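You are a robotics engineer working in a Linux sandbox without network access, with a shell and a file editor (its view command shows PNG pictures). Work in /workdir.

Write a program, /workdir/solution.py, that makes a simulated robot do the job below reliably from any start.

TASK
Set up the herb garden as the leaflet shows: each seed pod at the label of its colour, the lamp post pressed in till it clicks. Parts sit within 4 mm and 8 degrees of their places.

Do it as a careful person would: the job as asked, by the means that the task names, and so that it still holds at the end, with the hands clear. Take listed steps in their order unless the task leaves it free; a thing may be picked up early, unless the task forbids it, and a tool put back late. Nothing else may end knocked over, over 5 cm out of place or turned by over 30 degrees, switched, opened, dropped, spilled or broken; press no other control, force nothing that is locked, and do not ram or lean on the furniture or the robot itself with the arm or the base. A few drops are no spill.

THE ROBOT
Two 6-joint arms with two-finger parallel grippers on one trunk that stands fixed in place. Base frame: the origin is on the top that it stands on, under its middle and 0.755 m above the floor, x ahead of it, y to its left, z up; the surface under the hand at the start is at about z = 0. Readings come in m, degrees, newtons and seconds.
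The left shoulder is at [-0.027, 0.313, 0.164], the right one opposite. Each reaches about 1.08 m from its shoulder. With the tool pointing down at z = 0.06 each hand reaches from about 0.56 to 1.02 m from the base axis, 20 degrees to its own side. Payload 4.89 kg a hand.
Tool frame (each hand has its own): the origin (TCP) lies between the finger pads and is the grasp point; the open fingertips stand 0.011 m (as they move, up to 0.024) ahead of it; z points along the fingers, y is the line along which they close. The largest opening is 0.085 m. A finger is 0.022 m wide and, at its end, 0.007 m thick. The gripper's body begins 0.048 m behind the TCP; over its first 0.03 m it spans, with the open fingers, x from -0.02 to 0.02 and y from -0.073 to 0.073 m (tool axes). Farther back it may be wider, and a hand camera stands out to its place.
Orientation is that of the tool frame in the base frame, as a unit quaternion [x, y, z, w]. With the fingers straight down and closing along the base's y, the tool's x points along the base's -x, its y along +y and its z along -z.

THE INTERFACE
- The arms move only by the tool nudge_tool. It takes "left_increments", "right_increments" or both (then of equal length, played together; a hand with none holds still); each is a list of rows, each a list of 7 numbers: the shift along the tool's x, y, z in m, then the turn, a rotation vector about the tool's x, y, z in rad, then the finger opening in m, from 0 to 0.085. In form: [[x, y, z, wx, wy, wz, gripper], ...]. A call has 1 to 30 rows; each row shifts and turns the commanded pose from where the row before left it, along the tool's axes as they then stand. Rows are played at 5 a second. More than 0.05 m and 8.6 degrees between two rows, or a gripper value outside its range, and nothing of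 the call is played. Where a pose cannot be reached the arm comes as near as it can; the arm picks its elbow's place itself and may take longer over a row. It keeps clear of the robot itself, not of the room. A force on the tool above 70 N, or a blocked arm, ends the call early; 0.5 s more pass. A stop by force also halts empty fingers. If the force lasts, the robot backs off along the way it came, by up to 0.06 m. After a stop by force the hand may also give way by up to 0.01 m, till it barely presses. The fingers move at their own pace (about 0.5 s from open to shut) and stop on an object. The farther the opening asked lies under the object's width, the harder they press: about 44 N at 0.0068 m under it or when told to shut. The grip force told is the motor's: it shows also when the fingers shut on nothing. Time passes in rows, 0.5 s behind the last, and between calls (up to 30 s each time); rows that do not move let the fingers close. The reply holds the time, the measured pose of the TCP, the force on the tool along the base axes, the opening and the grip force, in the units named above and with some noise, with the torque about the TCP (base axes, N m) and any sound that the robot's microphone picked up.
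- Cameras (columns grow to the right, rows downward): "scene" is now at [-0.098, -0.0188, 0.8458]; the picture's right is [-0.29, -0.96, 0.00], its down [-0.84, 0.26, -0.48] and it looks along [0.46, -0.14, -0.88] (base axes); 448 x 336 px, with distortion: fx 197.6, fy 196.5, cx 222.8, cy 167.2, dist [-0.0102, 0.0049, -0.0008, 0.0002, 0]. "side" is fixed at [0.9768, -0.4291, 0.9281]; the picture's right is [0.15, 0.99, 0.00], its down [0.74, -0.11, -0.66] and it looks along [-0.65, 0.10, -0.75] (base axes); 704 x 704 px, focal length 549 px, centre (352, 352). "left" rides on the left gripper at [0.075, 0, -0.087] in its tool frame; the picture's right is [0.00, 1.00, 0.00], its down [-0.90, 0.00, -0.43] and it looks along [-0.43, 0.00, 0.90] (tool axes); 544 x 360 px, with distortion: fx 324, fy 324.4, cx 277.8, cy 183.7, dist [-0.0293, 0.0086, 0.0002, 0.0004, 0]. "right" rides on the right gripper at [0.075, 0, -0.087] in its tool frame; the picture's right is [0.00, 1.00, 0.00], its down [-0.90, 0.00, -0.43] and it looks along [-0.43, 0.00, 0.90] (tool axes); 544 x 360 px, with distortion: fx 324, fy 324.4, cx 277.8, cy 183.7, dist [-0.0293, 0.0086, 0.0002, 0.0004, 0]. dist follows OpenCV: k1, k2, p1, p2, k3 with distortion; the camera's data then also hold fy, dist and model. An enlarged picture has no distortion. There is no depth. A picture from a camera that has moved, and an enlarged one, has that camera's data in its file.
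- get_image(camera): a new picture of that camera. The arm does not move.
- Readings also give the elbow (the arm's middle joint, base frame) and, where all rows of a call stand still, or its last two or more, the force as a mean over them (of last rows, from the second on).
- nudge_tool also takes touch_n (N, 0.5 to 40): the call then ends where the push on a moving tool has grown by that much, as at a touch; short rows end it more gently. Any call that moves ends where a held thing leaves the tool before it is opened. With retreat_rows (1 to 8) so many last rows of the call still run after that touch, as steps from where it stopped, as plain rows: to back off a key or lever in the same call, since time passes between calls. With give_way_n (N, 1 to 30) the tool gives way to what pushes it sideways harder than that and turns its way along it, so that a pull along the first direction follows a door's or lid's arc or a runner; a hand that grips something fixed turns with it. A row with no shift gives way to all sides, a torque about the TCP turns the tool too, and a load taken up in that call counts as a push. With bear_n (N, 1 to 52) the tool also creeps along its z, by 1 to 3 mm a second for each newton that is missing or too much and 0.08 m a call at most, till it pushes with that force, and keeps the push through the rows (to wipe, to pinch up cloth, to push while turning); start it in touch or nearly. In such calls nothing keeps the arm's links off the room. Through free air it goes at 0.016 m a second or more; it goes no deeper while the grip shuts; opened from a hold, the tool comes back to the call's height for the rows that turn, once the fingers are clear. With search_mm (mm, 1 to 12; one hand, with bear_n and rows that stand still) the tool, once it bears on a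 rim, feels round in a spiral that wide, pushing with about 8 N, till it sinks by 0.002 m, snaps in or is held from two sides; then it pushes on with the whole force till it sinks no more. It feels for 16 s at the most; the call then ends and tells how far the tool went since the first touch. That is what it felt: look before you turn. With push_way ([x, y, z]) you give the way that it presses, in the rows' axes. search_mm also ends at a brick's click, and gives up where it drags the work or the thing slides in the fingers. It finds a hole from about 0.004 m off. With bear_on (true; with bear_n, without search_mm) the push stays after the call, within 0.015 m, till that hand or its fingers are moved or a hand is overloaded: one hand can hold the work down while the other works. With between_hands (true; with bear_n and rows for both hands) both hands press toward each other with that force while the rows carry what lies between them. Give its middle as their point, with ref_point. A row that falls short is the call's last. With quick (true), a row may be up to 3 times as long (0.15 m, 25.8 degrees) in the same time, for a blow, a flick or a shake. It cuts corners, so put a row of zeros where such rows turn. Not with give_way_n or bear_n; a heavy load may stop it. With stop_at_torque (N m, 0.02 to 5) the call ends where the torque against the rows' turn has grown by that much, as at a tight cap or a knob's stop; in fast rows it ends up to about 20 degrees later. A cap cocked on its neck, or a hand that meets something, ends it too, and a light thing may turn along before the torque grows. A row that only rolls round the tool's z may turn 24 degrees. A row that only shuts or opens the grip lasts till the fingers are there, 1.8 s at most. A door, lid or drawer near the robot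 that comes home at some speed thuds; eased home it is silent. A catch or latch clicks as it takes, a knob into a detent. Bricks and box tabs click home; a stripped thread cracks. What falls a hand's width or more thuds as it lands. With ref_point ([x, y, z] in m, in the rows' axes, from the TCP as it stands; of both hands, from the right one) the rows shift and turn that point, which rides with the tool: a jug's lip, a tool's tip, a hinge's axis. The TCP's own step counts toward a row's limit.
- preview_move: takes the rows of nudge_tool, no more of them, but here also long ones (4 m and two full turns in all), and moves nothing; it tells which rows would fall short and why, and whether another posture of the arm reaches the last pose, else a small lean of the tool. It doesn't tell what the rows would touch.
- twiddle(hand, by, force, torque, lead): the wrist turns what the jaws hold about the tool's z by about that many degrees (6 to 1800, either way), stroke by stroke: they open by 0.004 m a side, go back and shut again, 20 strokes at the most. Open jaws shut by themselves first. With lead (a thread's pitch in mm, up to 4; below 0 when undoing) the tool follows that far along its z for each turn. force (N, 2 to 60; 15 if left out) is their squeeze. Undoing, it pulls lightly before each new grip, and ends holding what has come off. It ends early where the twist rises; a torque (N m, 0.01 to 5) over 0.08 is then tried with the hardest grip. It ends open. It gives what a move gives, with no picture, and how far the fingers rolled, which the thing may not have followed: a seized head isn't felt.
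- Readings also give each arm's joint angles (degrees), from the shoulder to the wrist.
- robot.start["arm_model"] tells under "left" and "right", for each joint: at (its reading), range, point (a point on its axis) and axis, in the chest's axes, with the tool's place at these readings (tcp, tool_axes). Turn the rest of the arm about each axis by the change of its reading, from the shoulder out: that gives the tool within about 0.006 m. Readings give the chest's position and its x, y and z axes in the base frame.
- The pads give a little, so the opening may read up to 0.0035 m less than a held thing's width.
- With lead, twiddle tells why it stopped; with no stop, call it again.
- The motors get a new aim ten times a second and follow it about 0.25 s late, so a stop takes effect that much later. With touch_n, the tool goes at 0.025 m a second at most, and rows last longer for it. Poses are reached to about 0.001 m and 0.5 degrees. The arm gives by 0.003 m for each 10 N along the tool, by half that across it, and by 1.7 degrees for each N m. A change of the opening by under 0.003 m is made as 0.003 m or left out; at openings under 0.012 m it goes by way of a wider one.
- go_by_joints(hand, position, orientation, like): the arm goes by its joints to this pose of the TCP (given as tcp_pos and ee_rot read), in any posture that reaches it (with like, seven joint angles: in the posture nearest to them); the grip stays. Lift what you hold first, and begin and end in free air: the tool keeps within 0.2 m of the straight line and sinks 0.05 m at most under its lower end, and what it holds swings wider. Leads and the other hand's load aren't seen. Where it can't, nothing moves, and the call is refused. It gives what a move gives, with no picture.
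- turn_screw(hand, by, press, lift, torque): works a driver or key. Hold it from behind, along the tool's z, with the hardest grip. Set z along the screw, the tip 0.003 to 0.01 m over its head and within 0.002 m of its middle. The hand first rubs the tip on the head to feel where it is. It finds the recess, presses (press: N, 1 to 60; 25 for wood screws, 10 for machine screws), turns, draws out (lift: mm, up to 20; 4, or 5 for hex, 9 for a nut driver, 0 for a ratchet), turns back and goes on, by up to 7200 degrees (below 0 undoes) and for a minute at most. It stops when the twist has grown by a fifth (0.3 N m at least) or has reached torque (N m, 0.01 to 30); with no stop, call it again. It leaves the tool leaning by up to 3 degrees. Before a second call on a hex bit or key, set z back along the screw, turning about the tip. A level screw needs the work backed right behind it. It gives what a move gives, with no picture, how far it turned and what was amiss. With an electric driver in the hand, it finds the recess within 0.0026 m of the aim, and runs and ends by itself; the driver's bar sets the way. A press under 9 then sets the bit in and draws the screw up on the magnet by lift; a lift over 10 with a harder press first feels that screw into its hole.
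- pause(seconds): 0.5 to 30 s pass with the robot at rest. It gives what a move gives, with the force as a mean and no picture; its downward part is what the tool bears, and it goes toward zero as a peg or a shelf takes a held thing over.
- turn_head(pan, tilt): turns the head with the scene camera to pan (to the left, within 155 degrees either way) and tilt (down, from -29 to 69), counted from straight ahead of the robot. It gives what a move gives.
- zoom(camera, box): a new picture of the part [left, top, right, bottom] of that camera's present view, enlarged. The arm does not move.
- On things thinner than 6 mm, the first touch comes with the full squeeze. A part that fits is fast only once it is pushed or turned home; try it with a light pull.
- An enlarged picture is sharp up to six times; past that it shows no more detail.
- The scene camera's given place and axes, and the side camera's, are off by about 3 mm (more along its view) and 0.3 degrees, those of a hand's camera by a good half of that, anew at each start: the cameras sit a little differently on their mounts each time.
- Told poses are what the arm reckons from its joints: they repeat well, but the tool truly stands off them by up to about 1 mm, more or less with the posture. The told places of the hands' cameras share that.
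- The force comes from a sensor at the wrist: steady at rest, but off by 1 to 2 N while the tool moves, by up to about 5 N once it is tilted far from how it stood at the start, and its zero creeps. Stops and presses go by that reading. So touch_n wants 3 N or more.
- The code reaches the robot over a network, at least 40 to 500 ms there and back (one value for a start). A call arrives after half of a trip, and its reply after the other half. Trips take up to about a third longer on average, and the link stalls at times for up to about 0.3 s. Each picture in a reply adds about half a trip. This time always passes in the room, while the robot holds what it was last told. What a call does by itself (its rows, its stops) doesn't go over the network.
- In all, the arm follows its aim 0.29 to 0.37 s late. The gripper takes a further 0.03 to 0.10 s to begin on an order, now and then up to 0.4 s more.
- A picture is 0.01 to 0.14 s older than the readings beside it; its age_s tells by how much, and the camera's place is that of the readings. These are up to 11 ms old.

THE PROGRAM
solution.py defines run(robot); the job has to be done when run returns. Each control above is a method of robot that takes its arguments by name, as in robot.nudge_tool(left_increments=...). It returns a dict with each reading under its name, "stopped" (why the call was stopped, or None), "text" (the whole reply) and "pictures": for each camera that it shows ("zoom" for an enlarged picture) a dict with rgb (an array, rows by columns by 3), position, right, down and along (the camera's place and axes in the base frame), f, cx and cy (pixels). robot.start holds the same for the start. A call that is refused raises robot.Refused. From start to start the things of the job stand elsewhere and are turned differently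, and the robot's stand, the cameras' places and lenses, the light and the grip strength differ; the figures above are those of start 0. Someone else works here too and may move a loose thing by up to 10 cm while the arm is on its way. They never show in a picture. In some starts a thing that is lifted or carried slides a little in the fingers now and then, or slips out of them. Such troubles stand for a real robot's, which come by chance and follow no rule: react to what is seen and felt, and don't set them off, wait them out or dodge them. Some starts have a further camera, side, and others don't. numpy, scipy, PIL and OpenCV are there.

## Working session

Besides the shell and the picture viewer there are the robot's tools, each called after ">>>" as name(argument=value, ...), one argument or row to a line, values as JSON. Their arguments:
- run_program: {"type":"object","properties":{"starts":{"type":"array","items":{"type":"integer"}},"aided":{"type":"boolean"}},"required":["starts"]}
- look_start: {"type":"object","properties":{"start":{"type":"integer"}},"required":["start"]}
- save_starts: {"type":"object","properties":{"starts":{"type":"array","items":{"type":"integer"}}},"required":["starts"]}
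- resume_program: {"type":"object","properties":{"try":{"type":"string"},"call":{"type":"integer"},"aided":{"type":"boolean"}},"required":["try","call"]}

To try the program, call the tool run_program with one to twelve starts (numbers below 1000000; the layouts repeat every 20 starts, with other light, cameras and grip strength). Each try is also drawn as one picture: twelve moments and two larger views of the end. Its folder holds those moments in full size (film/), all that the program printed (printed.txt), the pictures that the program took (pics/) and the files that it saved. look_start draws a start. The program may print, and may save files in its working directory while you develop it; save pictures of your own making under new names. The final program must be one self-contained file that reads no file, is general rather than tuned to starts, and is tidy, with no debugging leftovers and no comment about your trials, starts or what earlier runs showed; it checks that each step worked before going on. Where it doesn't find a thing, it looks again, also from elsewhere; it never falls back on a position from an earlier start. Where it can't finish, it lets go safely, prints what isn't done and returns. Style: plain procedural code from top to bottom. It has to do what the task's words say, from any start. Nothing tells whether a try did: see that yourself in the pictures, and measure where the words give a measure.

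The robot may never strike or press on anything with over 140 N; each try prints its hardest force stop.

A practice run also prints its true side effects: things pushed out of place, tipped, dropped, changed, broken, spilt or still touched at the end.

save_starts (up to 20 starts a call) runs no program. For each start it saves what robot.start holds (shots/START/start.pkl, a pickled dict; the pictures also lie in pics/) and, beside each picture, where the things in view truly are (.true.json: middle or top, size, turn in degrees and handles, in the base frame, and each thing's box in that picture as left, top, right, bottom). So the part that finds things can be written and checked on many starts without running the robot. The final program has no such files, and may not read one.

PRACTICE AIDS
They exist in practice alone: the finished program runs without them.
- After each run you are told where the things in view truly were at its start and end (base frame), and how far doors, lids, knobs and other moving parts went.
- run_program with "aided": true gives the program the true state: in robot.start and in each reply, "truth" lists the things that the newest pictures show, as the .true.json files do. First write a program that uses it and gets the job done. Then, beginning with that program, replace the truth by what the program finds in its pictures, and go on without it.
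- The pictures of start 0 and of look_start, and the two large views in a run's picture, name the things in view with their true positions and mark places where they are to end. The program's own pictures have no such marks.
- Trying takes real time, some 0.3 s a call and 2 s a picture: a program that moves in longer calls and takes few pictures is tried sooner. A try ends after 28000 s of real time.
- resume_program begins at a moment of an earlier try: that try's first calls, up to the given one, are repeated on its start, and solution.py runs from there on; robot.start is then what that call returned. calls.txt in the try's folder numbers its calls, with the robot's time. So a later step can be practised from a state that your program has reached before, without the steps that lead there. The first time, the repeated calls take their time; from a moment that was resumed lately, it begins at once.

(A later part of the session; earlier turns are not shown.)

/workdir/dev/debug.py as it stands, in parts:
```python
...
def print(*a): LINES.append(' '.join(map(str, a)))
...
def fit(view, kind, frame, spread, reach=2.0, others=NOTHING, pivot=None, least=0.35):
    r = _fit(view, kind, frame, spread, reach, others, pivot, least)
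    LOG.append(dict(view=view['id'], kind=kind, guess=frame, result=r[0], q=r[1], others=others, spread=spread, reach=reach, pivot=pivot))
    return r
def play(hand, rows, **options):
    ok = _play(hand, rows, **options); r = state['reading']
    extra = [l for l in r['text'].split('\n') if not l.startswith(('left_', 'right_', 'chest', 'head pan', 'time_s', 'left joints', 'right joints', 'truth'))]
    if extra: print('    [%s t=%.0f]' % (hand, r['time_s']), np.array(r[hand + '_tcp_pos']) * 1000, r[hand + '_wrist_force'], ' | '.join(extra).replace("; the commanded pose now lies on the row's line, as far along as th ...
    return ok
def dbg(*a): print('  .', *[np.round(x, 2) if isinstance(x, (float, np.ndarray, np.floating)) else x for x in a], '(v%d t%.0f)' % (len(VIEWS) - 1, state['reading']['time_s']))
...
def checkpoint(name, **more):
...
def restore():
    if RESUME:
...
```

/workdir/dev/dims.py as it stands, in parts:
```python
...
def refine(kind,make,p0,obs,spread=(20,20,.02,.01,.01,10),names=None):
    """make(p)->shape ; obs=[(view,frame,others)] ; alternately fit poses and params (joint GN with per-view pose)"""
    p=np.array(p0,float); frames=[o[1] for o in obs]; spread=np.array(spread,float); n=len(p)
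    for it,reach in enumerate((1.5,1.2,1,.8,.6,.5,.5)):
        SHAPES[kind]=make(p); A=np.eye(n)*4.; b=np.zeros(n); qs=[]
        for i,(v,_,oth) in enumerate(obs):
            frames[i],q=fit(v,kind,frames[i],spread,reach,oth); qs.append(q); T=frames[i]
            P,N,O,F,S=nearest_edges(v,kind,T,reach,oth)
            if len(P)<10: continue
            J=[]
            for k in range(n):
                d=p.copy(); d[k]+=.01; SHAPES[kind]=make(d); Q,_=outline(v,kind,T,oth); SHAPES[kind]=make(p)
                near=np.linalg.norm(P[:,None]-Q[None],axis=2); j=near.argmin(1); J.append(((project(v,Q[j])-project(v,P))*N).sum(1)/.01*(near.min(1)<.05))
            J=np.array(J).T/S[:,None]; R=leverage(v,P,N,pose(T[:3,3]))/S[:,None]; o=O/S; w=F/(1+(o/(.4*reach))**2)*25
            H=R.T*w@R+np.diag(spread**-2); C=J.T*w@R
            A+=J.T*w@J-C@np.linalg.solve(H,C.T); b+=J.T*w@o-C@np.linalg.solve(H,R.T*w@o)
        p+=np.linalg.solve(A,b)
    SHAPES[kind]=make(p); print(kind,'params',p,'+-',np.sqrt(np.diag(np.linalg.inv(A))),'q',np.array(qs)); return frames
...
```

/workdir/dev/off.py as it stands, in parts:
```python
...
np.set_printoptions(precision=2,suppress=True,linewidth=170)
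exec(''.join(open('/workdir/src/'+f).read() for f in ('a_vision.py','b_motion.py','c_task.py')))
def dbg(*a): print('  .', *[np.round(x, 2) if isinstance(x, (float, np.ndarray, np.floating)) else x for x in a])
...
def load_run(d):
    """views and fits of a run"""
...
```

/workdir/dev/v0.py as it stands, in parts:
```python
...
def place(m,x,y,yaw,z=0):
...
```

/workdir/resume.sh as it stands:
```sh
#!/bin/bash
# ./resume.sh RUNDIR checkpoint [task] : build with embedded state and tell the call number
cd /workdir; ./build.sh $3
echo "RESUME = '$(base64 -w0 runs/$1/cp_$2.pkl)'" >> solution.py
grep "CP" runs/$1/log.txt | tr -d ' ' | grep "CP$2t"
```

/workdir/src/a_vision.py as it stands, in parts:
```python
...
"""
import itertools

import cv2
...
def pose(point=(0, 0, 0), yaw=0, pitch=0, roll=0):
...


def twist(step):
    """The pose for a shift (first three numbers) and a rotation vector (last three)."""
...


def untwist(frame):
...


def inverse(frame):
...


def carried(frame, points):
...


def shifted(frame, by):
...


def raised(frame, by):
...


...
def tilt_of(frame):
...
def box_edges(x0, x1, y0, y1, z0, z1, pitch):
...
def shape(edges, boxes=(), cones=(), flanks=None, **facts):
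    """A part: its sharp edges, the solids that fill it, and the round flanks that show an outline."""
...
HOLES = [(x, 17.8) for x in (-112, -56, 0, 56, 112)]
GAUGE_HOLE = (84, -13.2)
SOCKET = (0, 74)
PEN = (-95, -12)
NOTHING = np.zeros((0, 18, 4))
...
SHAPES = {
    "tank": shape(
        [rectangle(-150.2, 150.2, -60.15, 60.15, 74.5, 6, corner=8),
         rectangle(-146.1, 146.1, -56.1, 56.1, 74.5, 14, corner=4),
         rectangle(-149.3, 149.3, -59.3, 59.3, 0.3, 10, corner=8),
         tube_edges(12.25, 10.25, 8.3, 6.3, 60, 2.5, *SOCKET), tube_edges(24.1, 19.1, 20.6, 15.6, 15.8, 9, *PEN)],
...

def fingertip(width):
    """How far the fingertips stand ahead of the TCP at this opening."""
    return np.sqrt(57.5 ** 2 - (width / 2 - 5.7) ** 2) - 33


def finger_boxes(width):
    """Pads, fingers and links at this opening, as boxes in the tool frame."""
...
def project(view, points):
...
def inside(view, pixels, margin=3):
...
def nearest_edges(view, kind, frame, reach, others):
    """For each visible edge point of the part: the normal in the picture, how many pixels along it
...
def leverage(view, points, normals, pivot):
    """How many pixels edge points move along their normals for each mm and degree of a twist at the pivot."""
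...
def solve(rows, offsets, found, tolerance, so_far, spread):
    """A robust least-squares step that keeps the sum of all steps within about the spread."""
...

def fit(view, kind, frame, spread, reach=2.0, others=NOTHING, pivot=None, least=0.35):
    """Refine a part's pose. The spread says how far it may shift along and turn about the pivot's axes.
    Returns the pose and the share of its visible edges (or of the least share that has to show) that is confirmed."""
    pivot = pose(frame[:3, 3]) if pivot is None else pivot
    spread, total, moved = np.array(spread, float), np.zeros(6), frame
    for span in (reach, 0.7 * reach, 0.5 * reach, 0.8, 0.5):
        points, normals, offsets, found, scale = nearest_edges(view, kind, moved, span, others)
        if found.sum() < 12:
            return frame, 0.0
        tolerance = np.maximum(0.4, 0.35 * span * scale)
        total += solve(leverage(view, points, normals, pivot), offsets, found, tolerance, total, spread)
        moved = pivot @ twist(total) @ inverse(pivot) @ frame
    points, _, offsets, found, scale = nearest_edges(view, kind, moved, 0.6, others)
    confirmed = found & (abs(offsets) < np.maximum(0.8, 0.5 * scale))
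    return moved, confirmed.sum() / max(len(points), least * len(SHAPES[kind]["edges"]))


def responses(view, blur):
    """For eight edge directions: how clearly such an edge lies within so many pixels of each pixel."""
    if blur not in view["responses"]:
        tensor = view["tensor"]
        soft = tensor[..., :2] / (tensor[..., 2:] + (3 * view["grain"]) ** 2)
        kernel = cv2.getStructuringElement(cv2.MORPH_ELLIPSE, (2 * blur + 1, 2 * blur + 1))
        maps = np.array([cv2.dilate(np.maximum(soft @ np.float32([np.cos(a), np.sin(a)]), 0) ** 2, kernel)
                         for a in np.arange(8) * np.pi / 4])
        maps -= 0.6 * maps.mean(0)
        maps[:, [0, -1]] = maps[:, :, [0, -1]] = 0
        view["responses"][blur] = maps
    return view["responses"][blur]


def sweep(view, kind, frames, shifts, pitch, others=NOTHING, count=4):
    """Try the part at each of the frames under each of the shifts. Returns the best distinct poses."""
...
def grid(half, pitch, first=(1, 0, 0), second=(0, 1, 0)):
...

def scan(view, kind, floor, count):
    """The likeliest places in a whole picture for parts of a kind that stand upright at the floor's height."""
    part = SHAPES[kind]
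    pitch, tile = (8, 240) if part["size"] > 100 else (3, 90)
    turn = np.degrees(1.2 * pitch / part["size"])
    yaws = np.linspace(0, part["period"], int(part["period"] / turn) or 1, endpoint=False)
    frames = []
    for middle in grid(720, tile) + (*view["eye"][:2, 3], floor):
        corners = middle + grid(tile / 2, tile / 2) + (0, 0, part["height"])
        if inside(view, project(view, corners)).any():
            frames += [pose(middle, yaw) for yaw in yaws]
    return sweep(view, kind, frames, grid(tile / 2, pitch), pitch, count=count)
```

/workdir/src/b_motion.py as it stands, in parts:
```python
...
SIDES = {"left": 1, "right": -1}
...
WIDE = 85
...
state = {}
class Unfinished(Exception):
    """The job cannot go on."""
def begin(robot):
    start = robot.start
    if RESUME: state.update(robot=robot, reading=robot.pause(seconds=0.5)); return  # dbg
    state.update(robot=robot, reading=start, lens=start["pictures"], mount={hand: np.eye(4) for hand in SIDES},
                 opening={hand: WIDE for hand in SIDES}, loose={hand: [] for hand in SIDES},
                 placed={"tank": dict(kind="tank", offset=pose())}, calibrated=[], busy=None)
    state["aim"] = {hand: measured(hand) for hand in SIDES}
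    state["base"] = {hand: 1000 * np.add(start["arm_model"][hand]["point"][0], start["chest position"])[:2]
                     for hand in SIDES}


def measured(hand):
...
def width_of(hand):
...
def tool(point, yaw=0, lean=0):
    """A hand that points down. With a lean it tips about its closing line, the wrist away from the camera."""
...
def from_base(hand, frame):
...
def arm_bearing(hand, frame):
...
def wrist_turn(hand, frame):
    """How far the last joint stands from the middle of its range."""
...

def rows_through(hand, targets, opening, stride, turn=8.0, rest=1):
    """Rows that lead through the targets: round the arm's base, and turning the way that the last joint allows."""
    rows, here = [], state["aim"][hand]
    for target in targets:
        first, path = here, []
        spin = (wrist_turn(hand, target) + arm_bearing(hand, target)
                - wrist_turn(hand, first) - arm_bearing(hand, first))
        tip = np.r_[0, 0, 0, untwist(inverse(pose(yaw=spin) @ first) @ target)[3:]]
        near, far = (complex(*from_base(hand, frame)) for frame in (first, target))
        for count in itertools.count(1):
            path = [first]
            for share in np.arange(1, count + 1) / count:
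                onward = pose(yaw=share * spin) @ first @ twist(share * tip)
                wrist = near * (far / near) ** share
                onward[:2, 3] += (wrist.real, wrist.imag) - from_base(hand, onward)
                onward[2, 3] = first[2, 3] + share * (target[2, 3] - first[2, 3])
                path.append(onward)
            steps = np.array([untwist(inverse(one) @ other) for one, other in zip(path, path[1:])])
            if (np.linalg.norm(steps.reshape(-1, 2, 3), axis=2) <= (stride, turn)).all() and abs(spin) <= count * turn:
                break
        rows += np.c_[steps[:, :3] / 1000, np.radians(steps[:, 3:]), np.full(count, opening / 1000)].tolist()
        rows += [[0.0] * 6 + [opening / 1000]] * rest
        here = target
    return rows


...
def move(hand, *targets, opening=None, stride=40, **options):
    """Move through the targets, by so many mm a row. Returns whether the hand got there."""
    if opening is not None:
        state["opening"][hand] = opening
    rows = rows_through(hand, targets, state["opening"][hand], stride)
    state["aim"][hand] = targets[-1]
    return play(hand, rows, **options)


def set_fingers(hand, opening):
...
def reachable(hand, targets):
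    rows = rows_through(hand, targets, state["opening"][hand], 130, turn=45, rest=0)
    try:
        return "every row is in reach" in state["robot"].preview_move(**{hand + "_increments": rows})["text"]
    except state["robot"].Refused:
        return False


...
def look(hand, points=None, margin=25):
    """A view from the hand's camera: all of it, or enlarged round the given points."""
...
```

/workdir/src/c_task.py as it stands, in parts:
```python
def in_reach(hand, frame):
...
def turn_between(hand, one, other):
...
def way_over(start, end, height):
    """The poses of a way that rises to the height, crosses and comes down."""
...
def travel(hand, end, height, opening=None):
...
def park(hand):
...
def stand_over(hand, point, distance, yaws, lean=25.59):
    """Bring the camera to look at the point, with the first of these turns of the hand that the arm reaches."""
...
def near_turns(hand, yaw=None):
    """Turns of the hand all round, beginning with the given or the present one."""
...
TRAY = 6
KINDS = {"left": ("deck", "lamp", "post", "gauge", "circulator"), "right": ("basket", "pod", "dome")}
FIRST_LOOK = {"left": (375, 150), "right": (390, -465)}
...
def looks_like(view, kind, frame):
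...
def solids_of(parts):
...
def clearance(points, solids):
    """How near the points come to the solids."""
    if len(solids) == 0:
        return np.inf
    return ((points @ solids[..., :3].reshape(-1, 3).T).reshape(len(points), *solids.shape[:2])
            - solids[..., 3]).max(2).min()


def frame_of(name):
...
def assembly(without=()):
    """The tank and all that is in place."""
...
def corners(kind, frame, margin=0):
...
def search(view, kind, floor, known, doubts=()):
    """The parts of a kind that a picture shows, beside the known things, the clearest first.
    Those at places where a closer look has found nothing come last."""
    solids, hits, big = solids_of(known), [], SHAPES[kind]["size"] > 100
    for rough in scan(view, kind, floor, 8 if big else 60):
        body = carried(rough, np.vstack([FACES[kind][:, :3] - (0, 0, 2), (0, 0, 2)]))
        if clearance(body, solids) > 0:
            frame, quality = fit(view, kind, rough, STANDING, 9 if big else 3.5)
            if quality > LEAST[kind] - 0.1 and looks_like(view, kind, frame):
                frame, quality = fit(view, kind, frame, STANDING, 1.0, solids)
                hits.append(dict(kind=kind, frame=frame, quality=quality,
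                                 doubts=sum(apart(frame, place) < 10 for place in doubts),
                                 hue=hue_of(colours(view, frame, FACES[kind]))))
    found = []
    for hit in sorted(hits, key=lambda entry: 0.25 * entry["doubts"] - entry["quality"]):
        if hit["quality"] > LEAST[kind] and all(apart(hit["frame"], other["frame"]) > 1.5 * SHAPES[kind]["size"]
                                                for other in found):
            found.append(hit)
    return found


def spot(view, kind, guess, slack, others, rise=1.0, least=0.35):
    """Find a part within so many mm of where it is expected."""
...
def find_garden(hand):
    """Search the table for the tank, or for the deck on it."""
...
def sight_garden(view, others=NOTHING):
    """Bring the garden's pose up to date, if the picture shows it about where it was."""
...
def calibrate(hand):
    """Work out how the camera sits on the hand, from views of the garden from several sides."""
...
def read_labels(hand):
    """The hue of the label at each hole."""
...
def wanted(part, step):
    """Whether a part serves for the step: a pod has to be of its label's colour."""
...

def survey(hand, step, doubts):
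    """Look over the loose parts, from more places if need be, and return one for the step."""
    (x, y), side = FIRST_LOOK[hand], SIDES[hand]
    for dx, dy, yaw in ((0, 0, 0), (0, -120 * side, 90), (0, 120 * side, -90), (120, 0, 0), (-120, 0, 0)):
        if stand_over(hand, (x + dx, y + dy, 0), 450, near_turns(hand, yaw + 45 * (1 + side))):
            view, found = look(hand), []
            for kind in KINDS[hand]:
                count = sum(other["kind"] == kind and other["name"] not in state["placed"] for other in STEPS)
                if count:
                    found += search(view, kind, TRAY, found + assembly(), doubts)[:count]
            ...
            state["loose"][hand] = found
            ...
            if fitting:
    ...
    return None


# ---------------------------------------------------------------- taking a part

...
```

View /workdir/tmp/a.png

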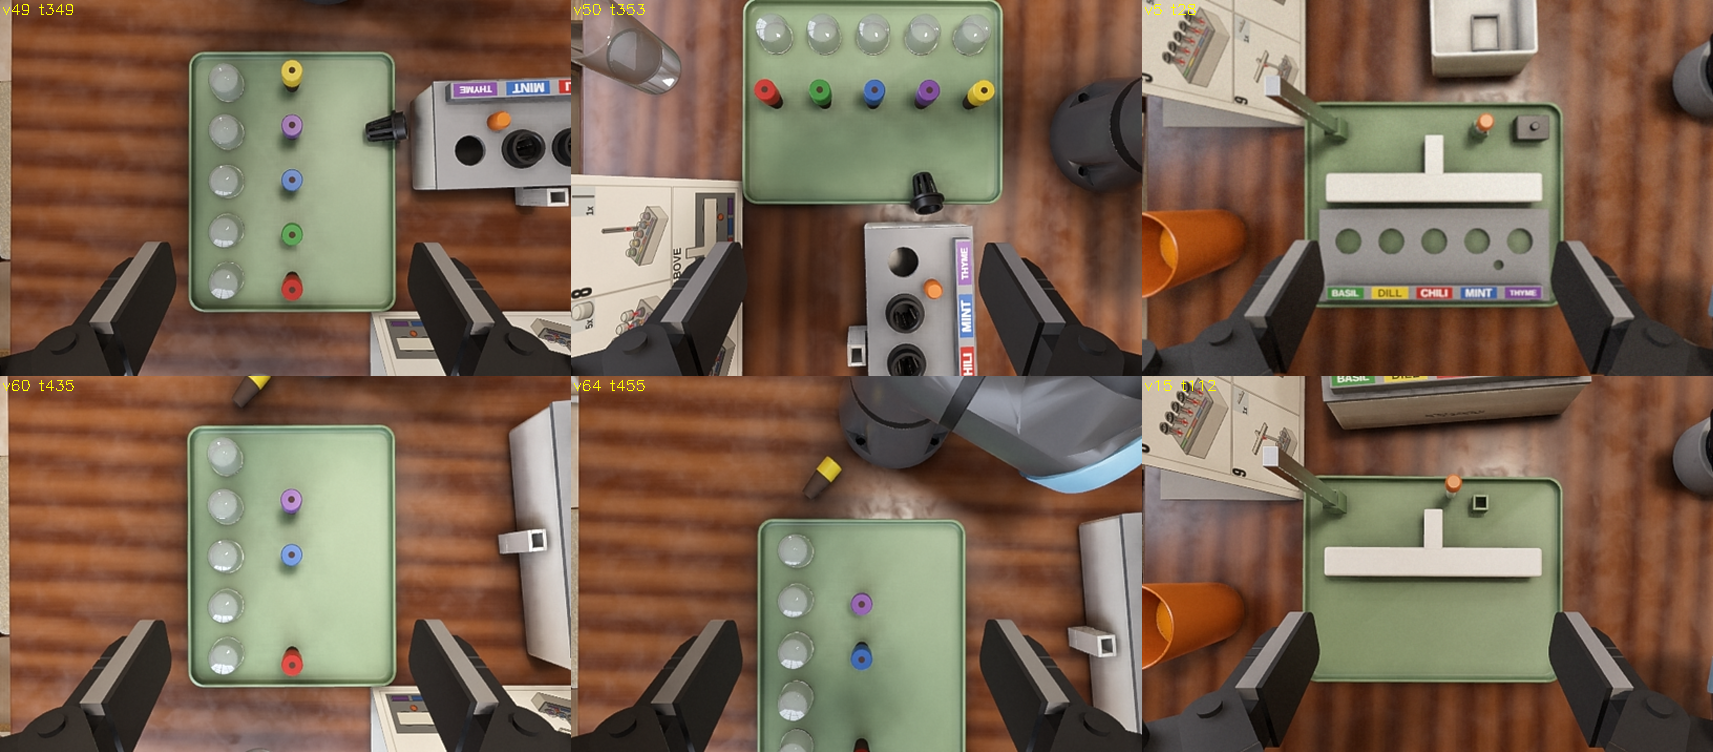

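```bash
cd /workdir && cp -r src src_v2 && python3 - <<'E'
p='src/a_vision.py'; s=open(p).read()
a=s.index('def fit(view'); b=s.index('def responses')
s=s[:a]+'''def fit(views, kind, frame, spread, reach=2.0, others=NOTHING, pivot=None, least=0.35):
    """Refine a part's pose in one or more views. The spread says how far it may shift along and turn about the
    pivot's axes. Returns the pose and the share of its visible edges (at least so many of all) that is confirmed."""
    pivot = pose(middle_of(kind, frame)) if pivot is None else pivot
    spread, total, moved = np.array(spread, float), np.zeros(6), frame

    def match(span):
        matches = [(view, *nearest_edges(view, kind, moved, span, others)) for view in views]
        columns = zip(*[(leverage(view, points, normals, pivot), *rest) for view, points, normals, *rest in matches])
        return [np.concatenate(column) for column in columns]

    for span in (reach, 0.7 * reach, 0.5 * reach, 0.8, 0.5):
        rows, offsets, found, scale = match(span)
        if found.sum() < 12:
            return frame, 0.0
        total += solve(rows, offsets, found, np.maximum(0.4, 0.35 * span * scale), total, spread)
        moved = pivot @ twist(total) @ inverse(pivot) @ frame
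    _, offsets, found, scale = match(0.6)
    confirmed = found & (abs(offsets) < np.maximum(0.8, 0.5 * scale))
    return moved, confirmed.sum() / max(len(found), least * len(views) * len(SHAPES[kind]["edges"]))


'''+s[b:]
s=s.replace('''def fingertip(width):''','''def middle_of(kind, frame):
    return carried(frame, (0, 0, SHAPES[kind]["height"] / 2))


@functools.lru_cache
def bulk(kind):
    """Points on a part's edges and all through it. The tank counts as full."""
    points, solids = SHAPES[kind]["edges"][:, :3], SHAPES[kind]["solids"]
    axes = [np.linspace(low, high, int((high - low) / 9) + 2) for low, high in zip(points.min(0), points.max(0))]
    mesh = np.array(list(itertools.product(*axes)))
    if kind == "tank":
        return np.vstack([points, mesh[abs(mesh[:, 1]) < 61]])
    return np.vstack([points, mesh[gaps(mesh, solids).min(1) < 2], (0, 0, SHAPES[kind]["height"])])


def gaps(points, solids):
    """How far each point lies outside each solid."""
    heights = (points @ solids[..., :3].reshape(-1, 3).T).reshape(len(points), *solids.shape[:2])
    return (heights - solids[..., 3]).max(2)


def fingertip(width):''')
s=s.replace('import itertools\n','import functools\nimport itertools\n')
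a=s.index('def scan(')
s=s[:a]+'''def scan(view, kind, rest, count, area=None):
    """The likeliest places for parts of a kind that rest like this, turned any way: in all the picture,
    or within an area (middle and radius)."""
    part, upright = SHAPES[kind], tilt_of(rest) < 1
    length = part["size"] if upright else max(part["size"], part["height"] / 2)
    pitch, tile = (8, 240) if length > 100 else (5, 150) if length > 50 else (3, 90)
    period = part["period"] if upright else 360
    yaws = np.linspace(0, period, int(period / np.degrees(1.2 * pitch / length)) or 1, endpoint=False)
    frames = []
    for middle in grid(720, tile) + (*view["eye"][:2, 3], 0):
        seen = inside(view, project(view, middle + grid(tile / 2, tile / 2) + middle_of(kind, rest))).any()
        if seen and (area is None or np.linalg.norm(middle[:2] - area[0]) < area[1] + 0.7 * tile):
            frames += [pose(middle, yaw) @ rest for yaw in yaws]
    return sweep(view, kind, frames, grid(tile / 2, pitch), pitch, count=count) if frames else []
'''
open(p,'w').write(s)

p='src/b_motion.py'; s=open(p).read()
a=s.index('def rows_through'); b=s.index('def play(')
s=s[:a]+'''def between(hand, first, last, stride, turn):
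    """Poses from the first to the last: round the arm's base, and turning the way that the last joint allows."""
    spin = wrist_turn(hand, last) + arm_bearing(hand, last) - wrist_turn(hand, first) - arm_bearing(hand, first)
    tip = np.r_[0, 0, 0, untwist(inverse(pose(yaw=spin) @ first) @ last)[3:]]
    near, far = (complex(*from_base(hand, frame)) for frame in (first, last))
    count = max(1, int(np.ceil(max(abs(spin) / turn, np.linalg.norm((last - first)[:3, 3]) / stride))))
    while True:
        path = [first]
        for share in np.arange(1, count + 1) / count:
            onward = pose(yaw=share * spin) @ first @ twist(share * tip)
            wrist = near * (far / near) ** share
            onward[:2, 3] += (wrist.real, wrist.imag) - from_base(hand, onward)
            onward[2, 3] = first[2, 3] + share * (last[2, 3] - first[2, 3])
            path.append(onward)
        steps = np.array([untwist(inverse(one) @ other) for one, other in zip(path, path[1:])])
        if (np.linalg.norm(steps.reshape(-1, 2, 3), axis=2) <= (stride, turn)).all():
            return path, steps
        count += 1 + count // 10


def rows_through(hand, targets, stride, turn=8.0, rest=1):
    rows, opening = [], state["opening"][hand] / 1000
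    for first, last in zip([state["aim"][hand], *targets], targets):
        steps = np.vstack([between(hand, first, last, stride, turn)[1], np.zeros((rest, 6))])
        rows += np.c_[steps[:, :3] / 1000, np.radians(steps[:, 3:]), np.full(len(steps), opening)].tolist()
    return rows


'''+s[b:]
s=s.replace('rows_through(hand, targets, state["opening"][hand], stride)','rows_through(hand, targets, stride)').replace('rows_through(hand, targets, state["opening"][hand], 130, turn=45, rest=0)','rows_through(hand, targets, 130, turn=45, rest=0)')
s=s.replace('calibrated=[], busy=None)','calibrated=[], busy=None, far=0)')
open(p,'w').write(s)

p='dev/debug.py'; s=open(p).read()
s=s.replace("LOG.append(dict(view=view['id'],","LOG.append(dict(view=view[-1]['id'], views=[v['id'] for v in view],")
open(p,'w').write(s)
p='dev/dims.py'; s=open(p).read()
s=s.replace("fit(v,kind","fit([v],kind"); open(p,'w').write(s)

import re
p='src/c_task.py'; s=open(p).read()
s=s[:s.index('# ---------------------------------------------------------------- taking a part')]
s=s.replace('fit(view, ','fit([view], ')
s=s.replace('''    if len(solids) == 0:
        return np.inf
    return ((points @ solids[..., :3].reshape(-1, 3).T).reshape(len(points), *solids.shape[:2])
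            - solids[..., 3]).max(2).min()
''','''    return gaps(points, solids).min() if len(solids) else np.inf
''')
s=s.replace('scan(view, kind, floor, 8 if big else 60)','scan(view, kind, pose((0, 0, floor)), 8 if big else 60)')
a=s.index('def survey(')
s=s[:a]+'''def still_loose(kind):
    return sum(step["kind"] == kind and step["name"] not in state["placed"] for step in STEPS)


def overviews(hand):
    """Views of the hand's side of the table, from one place after another."""
    (x, y), side = FIRST_LOOK[hand], SIDES[hand]
    for dx, dy, yaw in ((0, 0, 0), (0, -120 * side, 90), (0, 120 * side, -90), (120, 0, 0), (-120, 0, 0)):
        if stand_over(hand, (x + dx, y + dy, 0), 450, near_turns(hand, yaw + 45 * (1 + side))):
            yield look(hand)


def standing_in(view, hand, doubts):
    """The hand's loose parts that stand upright in a view."""
    found = []
    for kind in KINDS[hand]:
        if still_loose(kind):
            found += search(view, kind, TRAY, found + assembly(), doubts)[:still_loose(kind)]
    dbg('seen', *['%s(%.0f,%.0f)%.2f' % (p['kind'][:3], *p['frame'][:2, 3], p['quality']) for p in found])  # dbg
    return found


def survey(hand, step, doubts):
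    """Look over the loose parts, from more places if need be, and return one for the step."""
    for view in overviews(hand):
        state["loose"][hand] = found = standing_in(view, hand, doubts)
        state["far"] = max([state["far"]] + [part["frame"][0, 3] for part in found if part["quality"] > 0.55])
        fitting = [part for part in found if wanted(part, step) and part["doubts"] < 2]
        if fitting:
            return max(fitting, key=lambda part: part["frame"][0, 3] + 100 * part["quality"] - 500 * part["doubts"])
    return None
'''
open(p,'w').write(s)
E
cat > src/d_work.py <<'E'


# ---------------------------------------------------------------- taking and carrying a part

# Where the fingertips reach down to, the width there, the play to each side, the squeeze, and the hand's turns.
ALL_ROUND = range(0, 360, 15)
GRIPS = {
    "circulator": dict(tips=(0, 0, 28.8), width=10.2, play=6, squeeze=11, yaws=ALL_ROUND),
    "deck": dict(tips=(0, -46, 12), width=18, play=7, squeeze=18, yaws=(0, 180)),
    "gauge": dict(tips=(0, 0, 39), width=18.8, play=7, squeeze=8, yaws=ALL_ROUND),
    "basket": dict(tips=(0, 0, 22), width=42.8, play=4.5, squeeze=5.5, yaws=ALL_ROUND),
    "pod": dict(tips=(0, 0, 32), width=24.9, play=6, squeeze=5.5, yaws=ALL_ROUND),
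    "dome": dict(tips=(0, 0, 3), width=42.2, play=4, squeeze=5.5, yaws=ALL_ROUND),
    "post": dict(tips=(0, 0, 145), width=12, play=9, squeeze=12, yaws=(0, 180)),
    "lamp": dict(tips=(0, -6, 6), width=22.7, play=7, squeeze=22, yaws=(90, 270)),
}
# Up to this height a part ends sunk in what it goes into, so that the fingertips cannot follow it there.
SUNK = {"gauge": 50, "basket": 34, "pod": 43}


def grip_on(kind, yaw, lean):
    """A grip, with the hand's pose in the part's frame. A leaning hand brings its pads' lower corner nearer."""
    grip, aside = GRIPS[kind], min(4, abs(lean) / 5)
    point = np.add(grip["tips"], (0, 0, (11 - aside) * abs(np.sin(np.radians(lean)))))
    hand = tool(point, yaw, lean) @ pose((aside * np.sign(lean), 0, -fingertip(grip["width"])))
    return dict(grip, kind=kind, hand=hand)


def open_width(grip):
    return grip["width"] + 2 * grip["play"]


def short_of_seat(grip, held):
    """How high over its seat a part is when the fingertips are just clear of what it goes into."""
    tips = carried(inverse(held), [(x, 0, fingertip(grip["width"])) for x in (-11, 11)])
    return max(0, SUNK.get(grip["kind"], -99) + 1.5 - tips[:, 2].min())


@functools.lru_cache
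def hand_points(opening):
    boxes = [(b, 4) for b in finger_boxes(opening)] + [((-38, 38, -65, 65, -150, -48), 12),
                                                      ((45, 105, -30, 30, -120, -70), 12)]
    return np.vstack([box_edges(*b, pitch)[:, :3] for b, pitch in boxes])


def room_for(frame, grip, solids):
    """How near the open hand at this pose comes to the things about it, up to 8 mm."""
    points = hand_points(open_width(grip))
    points = points[points[:, 2] < fingertip(grip["width"]) - 2]
    return min(clearance(carried(frame, points), solids[gaps(frame[None, :3, 3], solids)[0] < 130]), 8)


def bystanders(hand, part):
    return [other for other in state["loose"][hand] + assembly() if other is not part]


def cells(points):
    return tuple(np.clip(points[:, :2] / 5 + 250, 0, 499).astype(int).T)


def skyline(hand, part):
    """A map of how high things stand, for carrying the part. Where a loose part is unaccounted for,
    it may stand anywhere. What lies behind the farthest parts is kept clear of."""
    ground = 40 if hand == "left" else 20
    for kind in KINDS[hand]:
        if sum(other["kind"] == kind for other in state["loose"][hand]) < still_loose(kind):
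            ground = max(ground, TRAY + SHAPES[kind]["height"])
    heights = np.maximum(ground, np.minimum(2 * (5 * (np.arange(500.0) - 250) - state["far"] - 65), 270))
    heights = np.tile(heights[:, None], 500)
    for other in bystanders(hand, part):
        points = carried(other["frame"], bulk(other["kind"]))
        np.maximum.at(heights, cells(points), points[:, 2])
    return cv2.dilate(heights, cv2.getStructuringElement(cv2.MORPH_ELLIPSE, (7, 7)))


def low_way(hand, part, held, start, end):
    """The poses of a way that carries the part just over all things, and ends at or above the end."""
    heights = skyline(hand, part)
    load = np.vstack([carried(held, bulk(part["kind"])), hand_points(GRIPS[part["kind"]]["width"])])
    path, needs = between(hand, start, end, 8, 2)[0], []
    for frame in path:
        points = carried(frame, load)
        needs.append(frame[2, 3] + 8 + (heights[cells(points)] - points[:, 2]).max())
    needs[0], needs[-1] = max(needs[0], start[2, 3]), max(needs[-1], end[2, 3])
    needs = np.maximum(needs[1:], needs[:-1])
    levels = np.minimum(np.maximum.accumulate(needs), np.maximum.accumulate(needs[::-1])[::-1])
    levels = levels.max() - (levels.max() - levels) // 25 * 25
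    way = []
    for level, legs in itertools.groupby(range(len(levels)), key=lambda leg: levels[leg]):
        legs = list(legs)
        way += [raised(frame, level - frame[2, 3]) for frame in (path[legs[0]], path[legs[-1] + 1])]
    return way


def empty_height(hand):
    """The height at which the empty hand crosses over everything."""
    return 50 + (TRAY + SHAPES["post"]["height"] if hand == "left" else 0) + 120 * (hand == "right") + 20


def first_in_reach(hand, part, options):
    """The cheapest of the options (cost, grip, the part's pose at the end) whose way the arm can go."""
    for cost, grip, end in sorted(options, key=lambda option: option[0])[:40]:
        pick, put = part["frame"] @ grip["hand"], end @ grip["hand"]
        way = way_over(state["aim"][hand], pick, empty_height(hand))
        if reachable(hand, way + low_way(hand, part, inverse(grip["hand"]), pick, put) + [put]):
            dbg('plan', part['kind'], 'at', part['frame'][:3, 3], 'cost', cost, 'tilts', 180 - tilt_of(pick), 180 - tilt_of(put), 'turns', wrist_turn(hand, pick), wrist_turn(hand, put))  # dbg
            return grip, end
        dbg('unreachable', pick[:3, 3], put[:3, 3], 180 - tilt_of(pick), 180 - tilt_of(put))  # dbg
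    return None, None


def plan(hand, part, goal):
    """Choose the grip on the part and its pose at the goal: in reach, with room and with little turning."""
    kind, period = part["kind"], SHAPES[part["kind"]]["period"]
    solids, options = solids_of(bystanders(hand, part)), []
    for lean in (0, 10, 20, 30, -20):
        grips = {yaw: grip_on(kind, yaw, lean) for yaw in GRIPS[kind]["yaws"]}
        ends = [[], []]
        for yaw, grip in grips.items():
            release = raised(goal, short_of_seat(grip, inverse(grip["hand"])))
            for end, at in zip(ends, (part["frame"] @ grip["hand"], release @ grip["hand"])):
                end += [(yaw, at, room_for(at, grip, solids))] if in_reach(hand, at) else []
        for (yaw, pick, room), (other_yaw, put, other_room) in itertools.product(*ends):
            if period == 0 or (yaw - other_yaw) % period == 0:
                turning = turn_between(hand, state["aim"][hand], pick) + turn_between(hand, pick, put)
                cost = turning / 120 + abs(lean) / 8 - min(room, other_room) - 0.3 * (room + other_room)
                cost += 3 * (lean < 0) + 6 * (kind == "lamp" and yaw == 90)
                options.append((cost, grips[yaw], goal @ pose(yaw=other_yaw - yaw)))
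    return first_in_reach(hand, part, options)


def holding(hand, grip):
    return state["reading"][hand + "_grip_force"] > 4 and abs(width_of(hand) - grip["width"] + 1) < 3


def hover_height(part, grip):
    """How far over its grip the hand is well clear of the part."""
    tips = carried(part["frame"] @ grip["hand"], (0, 0, fingertip(grip["width"])))
    return carried(part["frame"], bulk(part["kind"]))[:, 2].max() - tips[2] + 25


def hover_over(hand, part, grip):
    above = raised(part["frame"] @ grip["hand"], hover_height(part, grip))
    return travel(hand, above, empty_height(hand), min(WIDE, open_width(grip) + 20))


def confirm(hand, part):
    """Look at an upright part from just above it. Returns whether it is there."""
    kind, others = part["kind"], solids_of(bystanders(hand, part))
    view = look(hand, corners(kind, part["frame"], 8))
    frame, quality = spot(view, kind, part["frame"], 8, others, 3)
    dbg('hover', kind, frame[:3, 3], 'moved', untwist(inverse(part['frame']) @ frame), quality)  # dbg
    if quality < 0.45 or not looks_like(view, kind, frame):
        return False
    frame[2, 3] = TRAY * (frame[2, 3] > 3.5)
    part["frame"] = fit([view], kind, frame, (5, 5, 0.1, 0.1, 0.1, 3), 2, others)[0]
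    return True


def grasp(hand, part, grip):
    """Come down on the part and shut the fingers. Returns its pose in the hand, or None."""
    pick, hover = part["frame"] @ grip["hand"], hover_height(part, grip)
    move(hand, raised(pick, hover - 15), opening=open_width(grip))
    if move(hand, pick, stride=5, touch_n=5) or measured(hand)[2, 3] < pick[2, 3] + 2.5:
        set_fingers(hand, max(0, grip["width"] - grip["squeeze"]))
        dbg('grip', width_of(hand), state['reading'][hand + '_grip_force'], untwist(inverse(pick) @ measured(hand)), state['reading'][hand + '_wrist_force'])  # dbg
        if holding(hand, grip):
            held = inverse(measured(hand)) @ part["frame"]
            held[1, 3] -= carried(held, grip["tips"])[1]
            return held
    let_go(hand, grip, hover)
    return None


def let_go(hand, grip, rise):
    set_fingers(hand, open_width(grip))
    move(hand, raised(state["aim"][hand], rise), stride=15)


def carry(hand, part, grip, held, frame):
    """Carry the held part to this pose, or as low over it as is safe. Returns whether it is still held."""
    way = low_way(hand, part, held, state["aim"][hand], frame @ inverse(held))
    dbg('way', np.array([w[2, 3] for w in way]) - inverse(held)[2, 3])  # dbg
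    return move(hand, *way, stride=22) and holding(hand, grip)


def held_pose(hand, view, kind, held):
    """Where the part sits in the hand, as the picture shows it: it may have slid or turned between the pads."""
    at = measured(hand)
    pads, guess = at @ pose((0, 0, fingertip(width_of(hand)) - 10)), at @ held
    spin = 3 if kind == "circulator" else 0.4
    frame, kept = fit([view], kind, guess, (0.7, 0.4, 0.25, 0.2, 0.3, spin), 1.5, pivot=pads, least=2)
    step = np.degrees(1.3 / max(SHAPES[kind]["size"], SHAPES[kind]["height"]))
    starts = [pads @ twist((0, 0, 0, 0, swing, turn)) @ inverse(pads) @ guess
              for swing in np.arange(-(14 // step), 14 // step + 1) * step
              for turn in (np.arange(-15, 16, 2.5) if kind == "circulator" else [0])]
    rough = sweep(view, kind, starts, grid(14, 1, at[:3, 0], at[:3, 2]), 1, view["fingers"], 4)
    fits = [fit([view], kind, start, (2, 0.4, 1, 0.5, 2, spin), 1.5, pivot=pads, least=2) for start in [guess] + rough]
    slid, better = max(fits, key=lambda hit: hit[1])
    dbg('in hand', untwist(inverse(pads) @ frame @ inverse(guess) @ pads), 2 * kept, *(['SLID', untwist(inverse(pads) @ slid @ inverse(guess) @ pads)] if better > 1.25 * kept else []), 2 * better)  # dbg
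    return inverse(at) @ (slid if better > 1.25 * kept else frame)


# ---------------------------------------------------------------- putting a part in its place

def step_of(name, kind, on, point, entry, hole=None):
    """A step: its part ends at the point in the frame of what it goes on, having gone in by entry."""
    return dict(name=name, kind=kind, on=on, offset=pose(point), entry=entry, hole=hole,
                hand="left" if kind in KINDS["left"] else "right")


STEPS = ([step_of("circulator", "circulator", "tank", (*PEN, 8), 7.8), step_of("deck", "deck", "tank", (0, 0, 70), 6),
          step_of("gauge", "gauge", "deck", (*GAUGE_HOLE, -39), 50)]
         + [step_of(f"{kind} {hole + 1}", kind, "deck", (*HOLES[hole], z), entry, hole)
            for kind, z, entry in (("basket", -23, 34), ("pod", -19, 43), ("dome", 14, 23)) for hole in range(5)]
         + [step_of("post", "post", "tank", (*SOCKET, 20), 40), step_of("lamp", "lamp", "post", (0, 0, 168), 22)])
# The parts that fit closely, and what is looked at from near to line them up.
MARKS = {"circulator": "pen", "gauge": "deck", "post": "socket", "lamp": "post"}


def goal_of(step):
    return frame_of(step["on"]) @ step["offset"]


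def height_over(hand, held, goal):
    return (inverse(goal) @ measured(hand) @ held)[2, 3]


def sink_to(hand, held, goal, height, stride, touch):
    """Lower the held part straight to that height over its goal. Returns whether it touched nothing."""
    drop = goal[:3, 2] * (height - height_over(hand, held, goal))
    clear = move(hand, shifted(state["aim"][hand], drop), stride=stride, touch_n=touch)
    dbg('  at', height, untwist(inverse(goal) @ measured(hand) @ held), state['reading'][hand + '_wrist_force'])  # dbg
    return clear


def sink_home(hand, held, goal, short):
    """Lower the part that has entered its place till it rests, or till the fingertips can go no farther."""
    if short > 0:
        sink_to(hand, held, goal, short, 5, 6)
    elif height_over(hand, held, goal) < 8 or sink_to(hand, held, goal, 4, 5, 7):
        sink_to(hand, held, goal, -3, 1.3, 4)


def bear(hand, force, **options):
    """Push straight down with this force. Returns whether a click was heard."""
    way = (measured(hand)[:3, :3].T @ (0, 0, -1)).tolist()
    play(hand, [[0.0] * 6 + [state["opening"][hand] / 1000]] * 8, bear_n=force, push_way=way, **options)
    return "click" in state["reading"]["text"]


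def line_up(hand, step, part, grip, held, turn):
    """Bring the held part just over its place, correcting by sight. Returns its pose in the hand and its goal."""
    kind = step["kind"]
    over = step["entry"] + (36 if kind == "lamp" else 8)
    for _ in range(3):
        if not carry(hand, part, grip, held, goal_of(step) @ turn @ pose((0, 50 * (kind == "deck"), over))):
            return None
        view = look(hand)
        held = held_pose(hand, view, kind, held)
        if sight_garden(view, solids_of([dict(kind=kind, frame=measured(hand) @ held)])):
            break
        find_garden(hand)
    else:
        return None
    goal = goal_of(step) @ turn
    if not move(hand, raised(goal, over) @ inverse(held), stride=22) or not holding(hand, grip):
        return None
    if kind in MARKS:
        mark = MARKS[kind]
        view = look(hand, np.vstack([corners(kind, raised(goal, z), 12)[::2] for z in (step["entry"], over + 30)]))
        held = held_pose(hand, view, kind, held)
        others = solids_of([dict(kind=kind, frame=measured(hand) @ held)] + assembly(without=("tank", step["on"])))
        guess = frame_of(mark) if mark == step["on"] else goal_of(step) @ pose((0, 0, -step["offset"][2, 3]))
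        if kind in ("post", "lamp"):
            frame, quality = spot(view, mark, guess, 4, others, 0.1, 0.15)
        else:
            frame, quality = fit([view], mark, guess, (1, 1, 0.1, 0.05, 0.05, 0.2), 1.2, others, least=0.1)
        dbg('mark', mark, untwist(inverse(guess) @ frame), quality)  # dbg
        if quality > 0.45:
            goal = frame @ inverse(guess) @ goal
    return held, goal


def put(hand, step, part, grip, held, turn):
    """Put the held part in its place. Returns whether it is in."""
    kind, entry = step["kind"], step["entry"]
    for _ in range(4):
        lined_up = line_up(hand, step, part, grip, held, turn)
        if lined_up is None:
            return False
        held, goal = lined_up
        if kind in ("post", "lamp"): checkpoint('over' + kind, held=held, goal=goal)  # dbg
        short = short_of_seat(grip, held)
        entered = (all(move(hand, goal @ pose((0, 0, entry + gap)) @ inverse(held), stride=2.5, touch_n=4)
                       for gap in (5, 2)[kind not in MARKS:]) and sink_to(hand, held, goal, entry - 4, 1.5, 5))
        if not entered and holding(hand, grip) and kind in MARKS and abs(height_over(hand, held, goal) - entry) < 3:
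            bear(hand, 9, search_mm=3)
            dbg('  felt', untwist(inverse(goal) @ measured(hand) @ held), state['reading'][hand + '_wrist_force'])  # dbg
        if holding(hand, grip) and height_over(hand, held, goal) < entry - 2.5:
            sink_home(hand, held, goal, short)
            if kind == "post":
                for force in (15, 25, 35, 48):
                    clicked = bear(hand, force)
                    dbg('  press', force, untwist(inverse(goal) @ measured(hand) @ held), state['reading'][hand + '_wrist_force'])  # dbg
                    if clicked:
                        return True
                return False
            if height_over(hand, held, goal) < short + (1.6 if kind == "deck" else 3):
                return True
        if not holding(hand, grip):
            return False
    return False


def seated(hand, step, turn):
    """Check by sight that the part sits in its place, and note it there."""
    kind, goal = step["kind"], goal_of(step) @ turn
    view = look(hand, corners(kind, goal, 20))
    frame, quality = spot(view, kind, goal, 5, solids_of(assembly()), 0.3, 0.2)
    miss = untwist(inverse(goal) @ frame)
    dbg('check', miss, quality)  # dbg
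    if quality < 0.45 or np.linalg.norm(miss[:3]) > 4:
        return False
    frame[2, 3] = goal[2, 3]
    offset = inverse(state["tank"]) @ (frame if kind in ("deck", "post") else goal)
    state["placed"][step["name"]] = dict(kind=kind, offset=offset)
    return True


def install(step):
    """Find the step's part, take it and put it in its place, trying again where that fails."""
    hand, kind, doubts = step["hand"], step["kind"], []
    for _ in range(6):
        part = survey(hand, step, doubts)
        if part is None:
            raise Unfinished(f"the {step['name']} was not found")
        grip, end = plan(hand, part, goal_of(step))
        held = grasp(hand, part, grip) if grip and hover_over(hand, part, grip) and confirm(hand, part) else None
        if held is None:
            doubts.append(part["frame"])
            continue
        turn = inverse(goal_of(step)) @ end
        if put(hand, step, part, grip, held, turn):
            let_go(hand, grip, hover_height(dict(part, frame=end), grip))
            move(hand, raised(state["aim"][hand], 40), opening=WIDE)
            if seated(hand, step, turn):
                return
            raise Unfinished(f"the {step['name']} does not sit right")
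        elif holding(hand, grip):
            raise Unfinished(f"the {step['name']} did not go in")
        else:
            dbg('LOST')  # dbg
            move(hand, raised(state["aim"][hand], 60), opening=WIDE)
    raise Unfinished(f"the {step['name']} could not be put in")


def change_to(hand):
    """Clear the other arm away. At a hand's first turn, find the garden with its camera and calibrate that."""
    park("left" if hand == "right" else "right")
    if hand not in state["calibrated"]:
        for attempt in range(3):
            if attempt or "tank" not in state:
                find_garden(hand)
            if calibrate(hand):
                state["calibrated"].append(hand)
                return
        raise Unfinished(f"the {hand} camera could not be calibrated")


def run(robot):
    begin(robot)
    restore()  # dbg
    try:
        for step in STEPS:
            if step["name"] in state["placed"]: continue  # dbg
            print(step["name"])
            if step["hand"] != state["busy"]:
                change_to(step["hand"])
                state["busy"] = step["hand"]
            if step["kind"] == "pod" and "labels" not in state:
                state["labels"] = read_labels(step["hand"])
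            install(step)
            checkpoint(step["name"])  # dbg
        park(state["busy"])
        print("The herb garden is set up.")
    except Unfinished as reason:
        print(f"Stopped: {reason}. Not done:", ", ".join(s["name"] for s in STEPS if s["name"] not in state["placed"]))
E
cat > build.sh <<'E'
#!/bin/bash
# ./build.sh [clean | extra dev file]  ; lines ending in '# dbg' are dropped from the clean build
cd /workdir
if [ "$1" = clean ]; then cat src/[a-z]_*.py | grep -v '# dbg$' > solution.py
else cat src/[a-z]_*.py $1 dev/debug.py > solution.py; fi
python3 -m py_compile solution.py
E
sed -i "s#exec(''.join(open('/workdir/src/'+f).read() for f in ('a_vision.py','b_motion.py','c_task.py')))#exec(''.join(open(f).read() for f in sorted(glob.glob('/workdir/src/[a-z]_*.py'))))#" dev/off.py
./build.sh && cat > dev/t16.py <<'E'
from dims import *
d=pickle.load(open('/workdir/runs/015_start6/cp_pod1.pkl','rb')); state.update(d); state['far']=503
view,V,L=load_run('015_start6'); state['reading']=V[57]['reading']
reachable=lambda h,t:(rows_through(h,t,130,45,0) and True)
state['loose']['right']=f=standing_in(view(57),'right',[])
for p,st in ((f[2],STEPS[9]),(f[0],STEPS[10])):
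    t=time.time(); g,e=plan('right',p,goal_of(st)); held=inverse(g['hand'])
    w=low_way('right',p,held,p['frame']@g['hand'],raised(e,51)@g['hand']); print(np.array([(x@held)[:3,3] for x in w]),time.time()-t,short_of_seat(g,held),hover_height(p,g))
E
python3 dev/t16.py
```

```text
  . seen pod(504,-465)0.88 pod(376,-464)0.80 pod(248,-465)0.71 pod(312,-465)0.65 dom(312,-549)0.68 dom(248,-550)0.62 dom(440,-550)0.54 dom(376,-550)0.53 dom(504,-549)0.52Traceback (most recent call last):
  File "<string>", line 540, in reachable
KeyError: 'robot'

During handling of the above exception, another exception occurred:

Traceback (most recent call last):
  File "/workdir/dev/t16.py", line 7, in <module>
    t=time.time(); g,e=plan('right',p,goal_of(st)); held=inverse(g['hand'])
                       ~~~~^^^^^^^^^^^^^^^^^^^^^^^
  File "<string>", line 995, in plan
  File "<string>", line 971, in first_in_reach
  File "<string>", line 541, in reachable
KeyError: 'robot'
```

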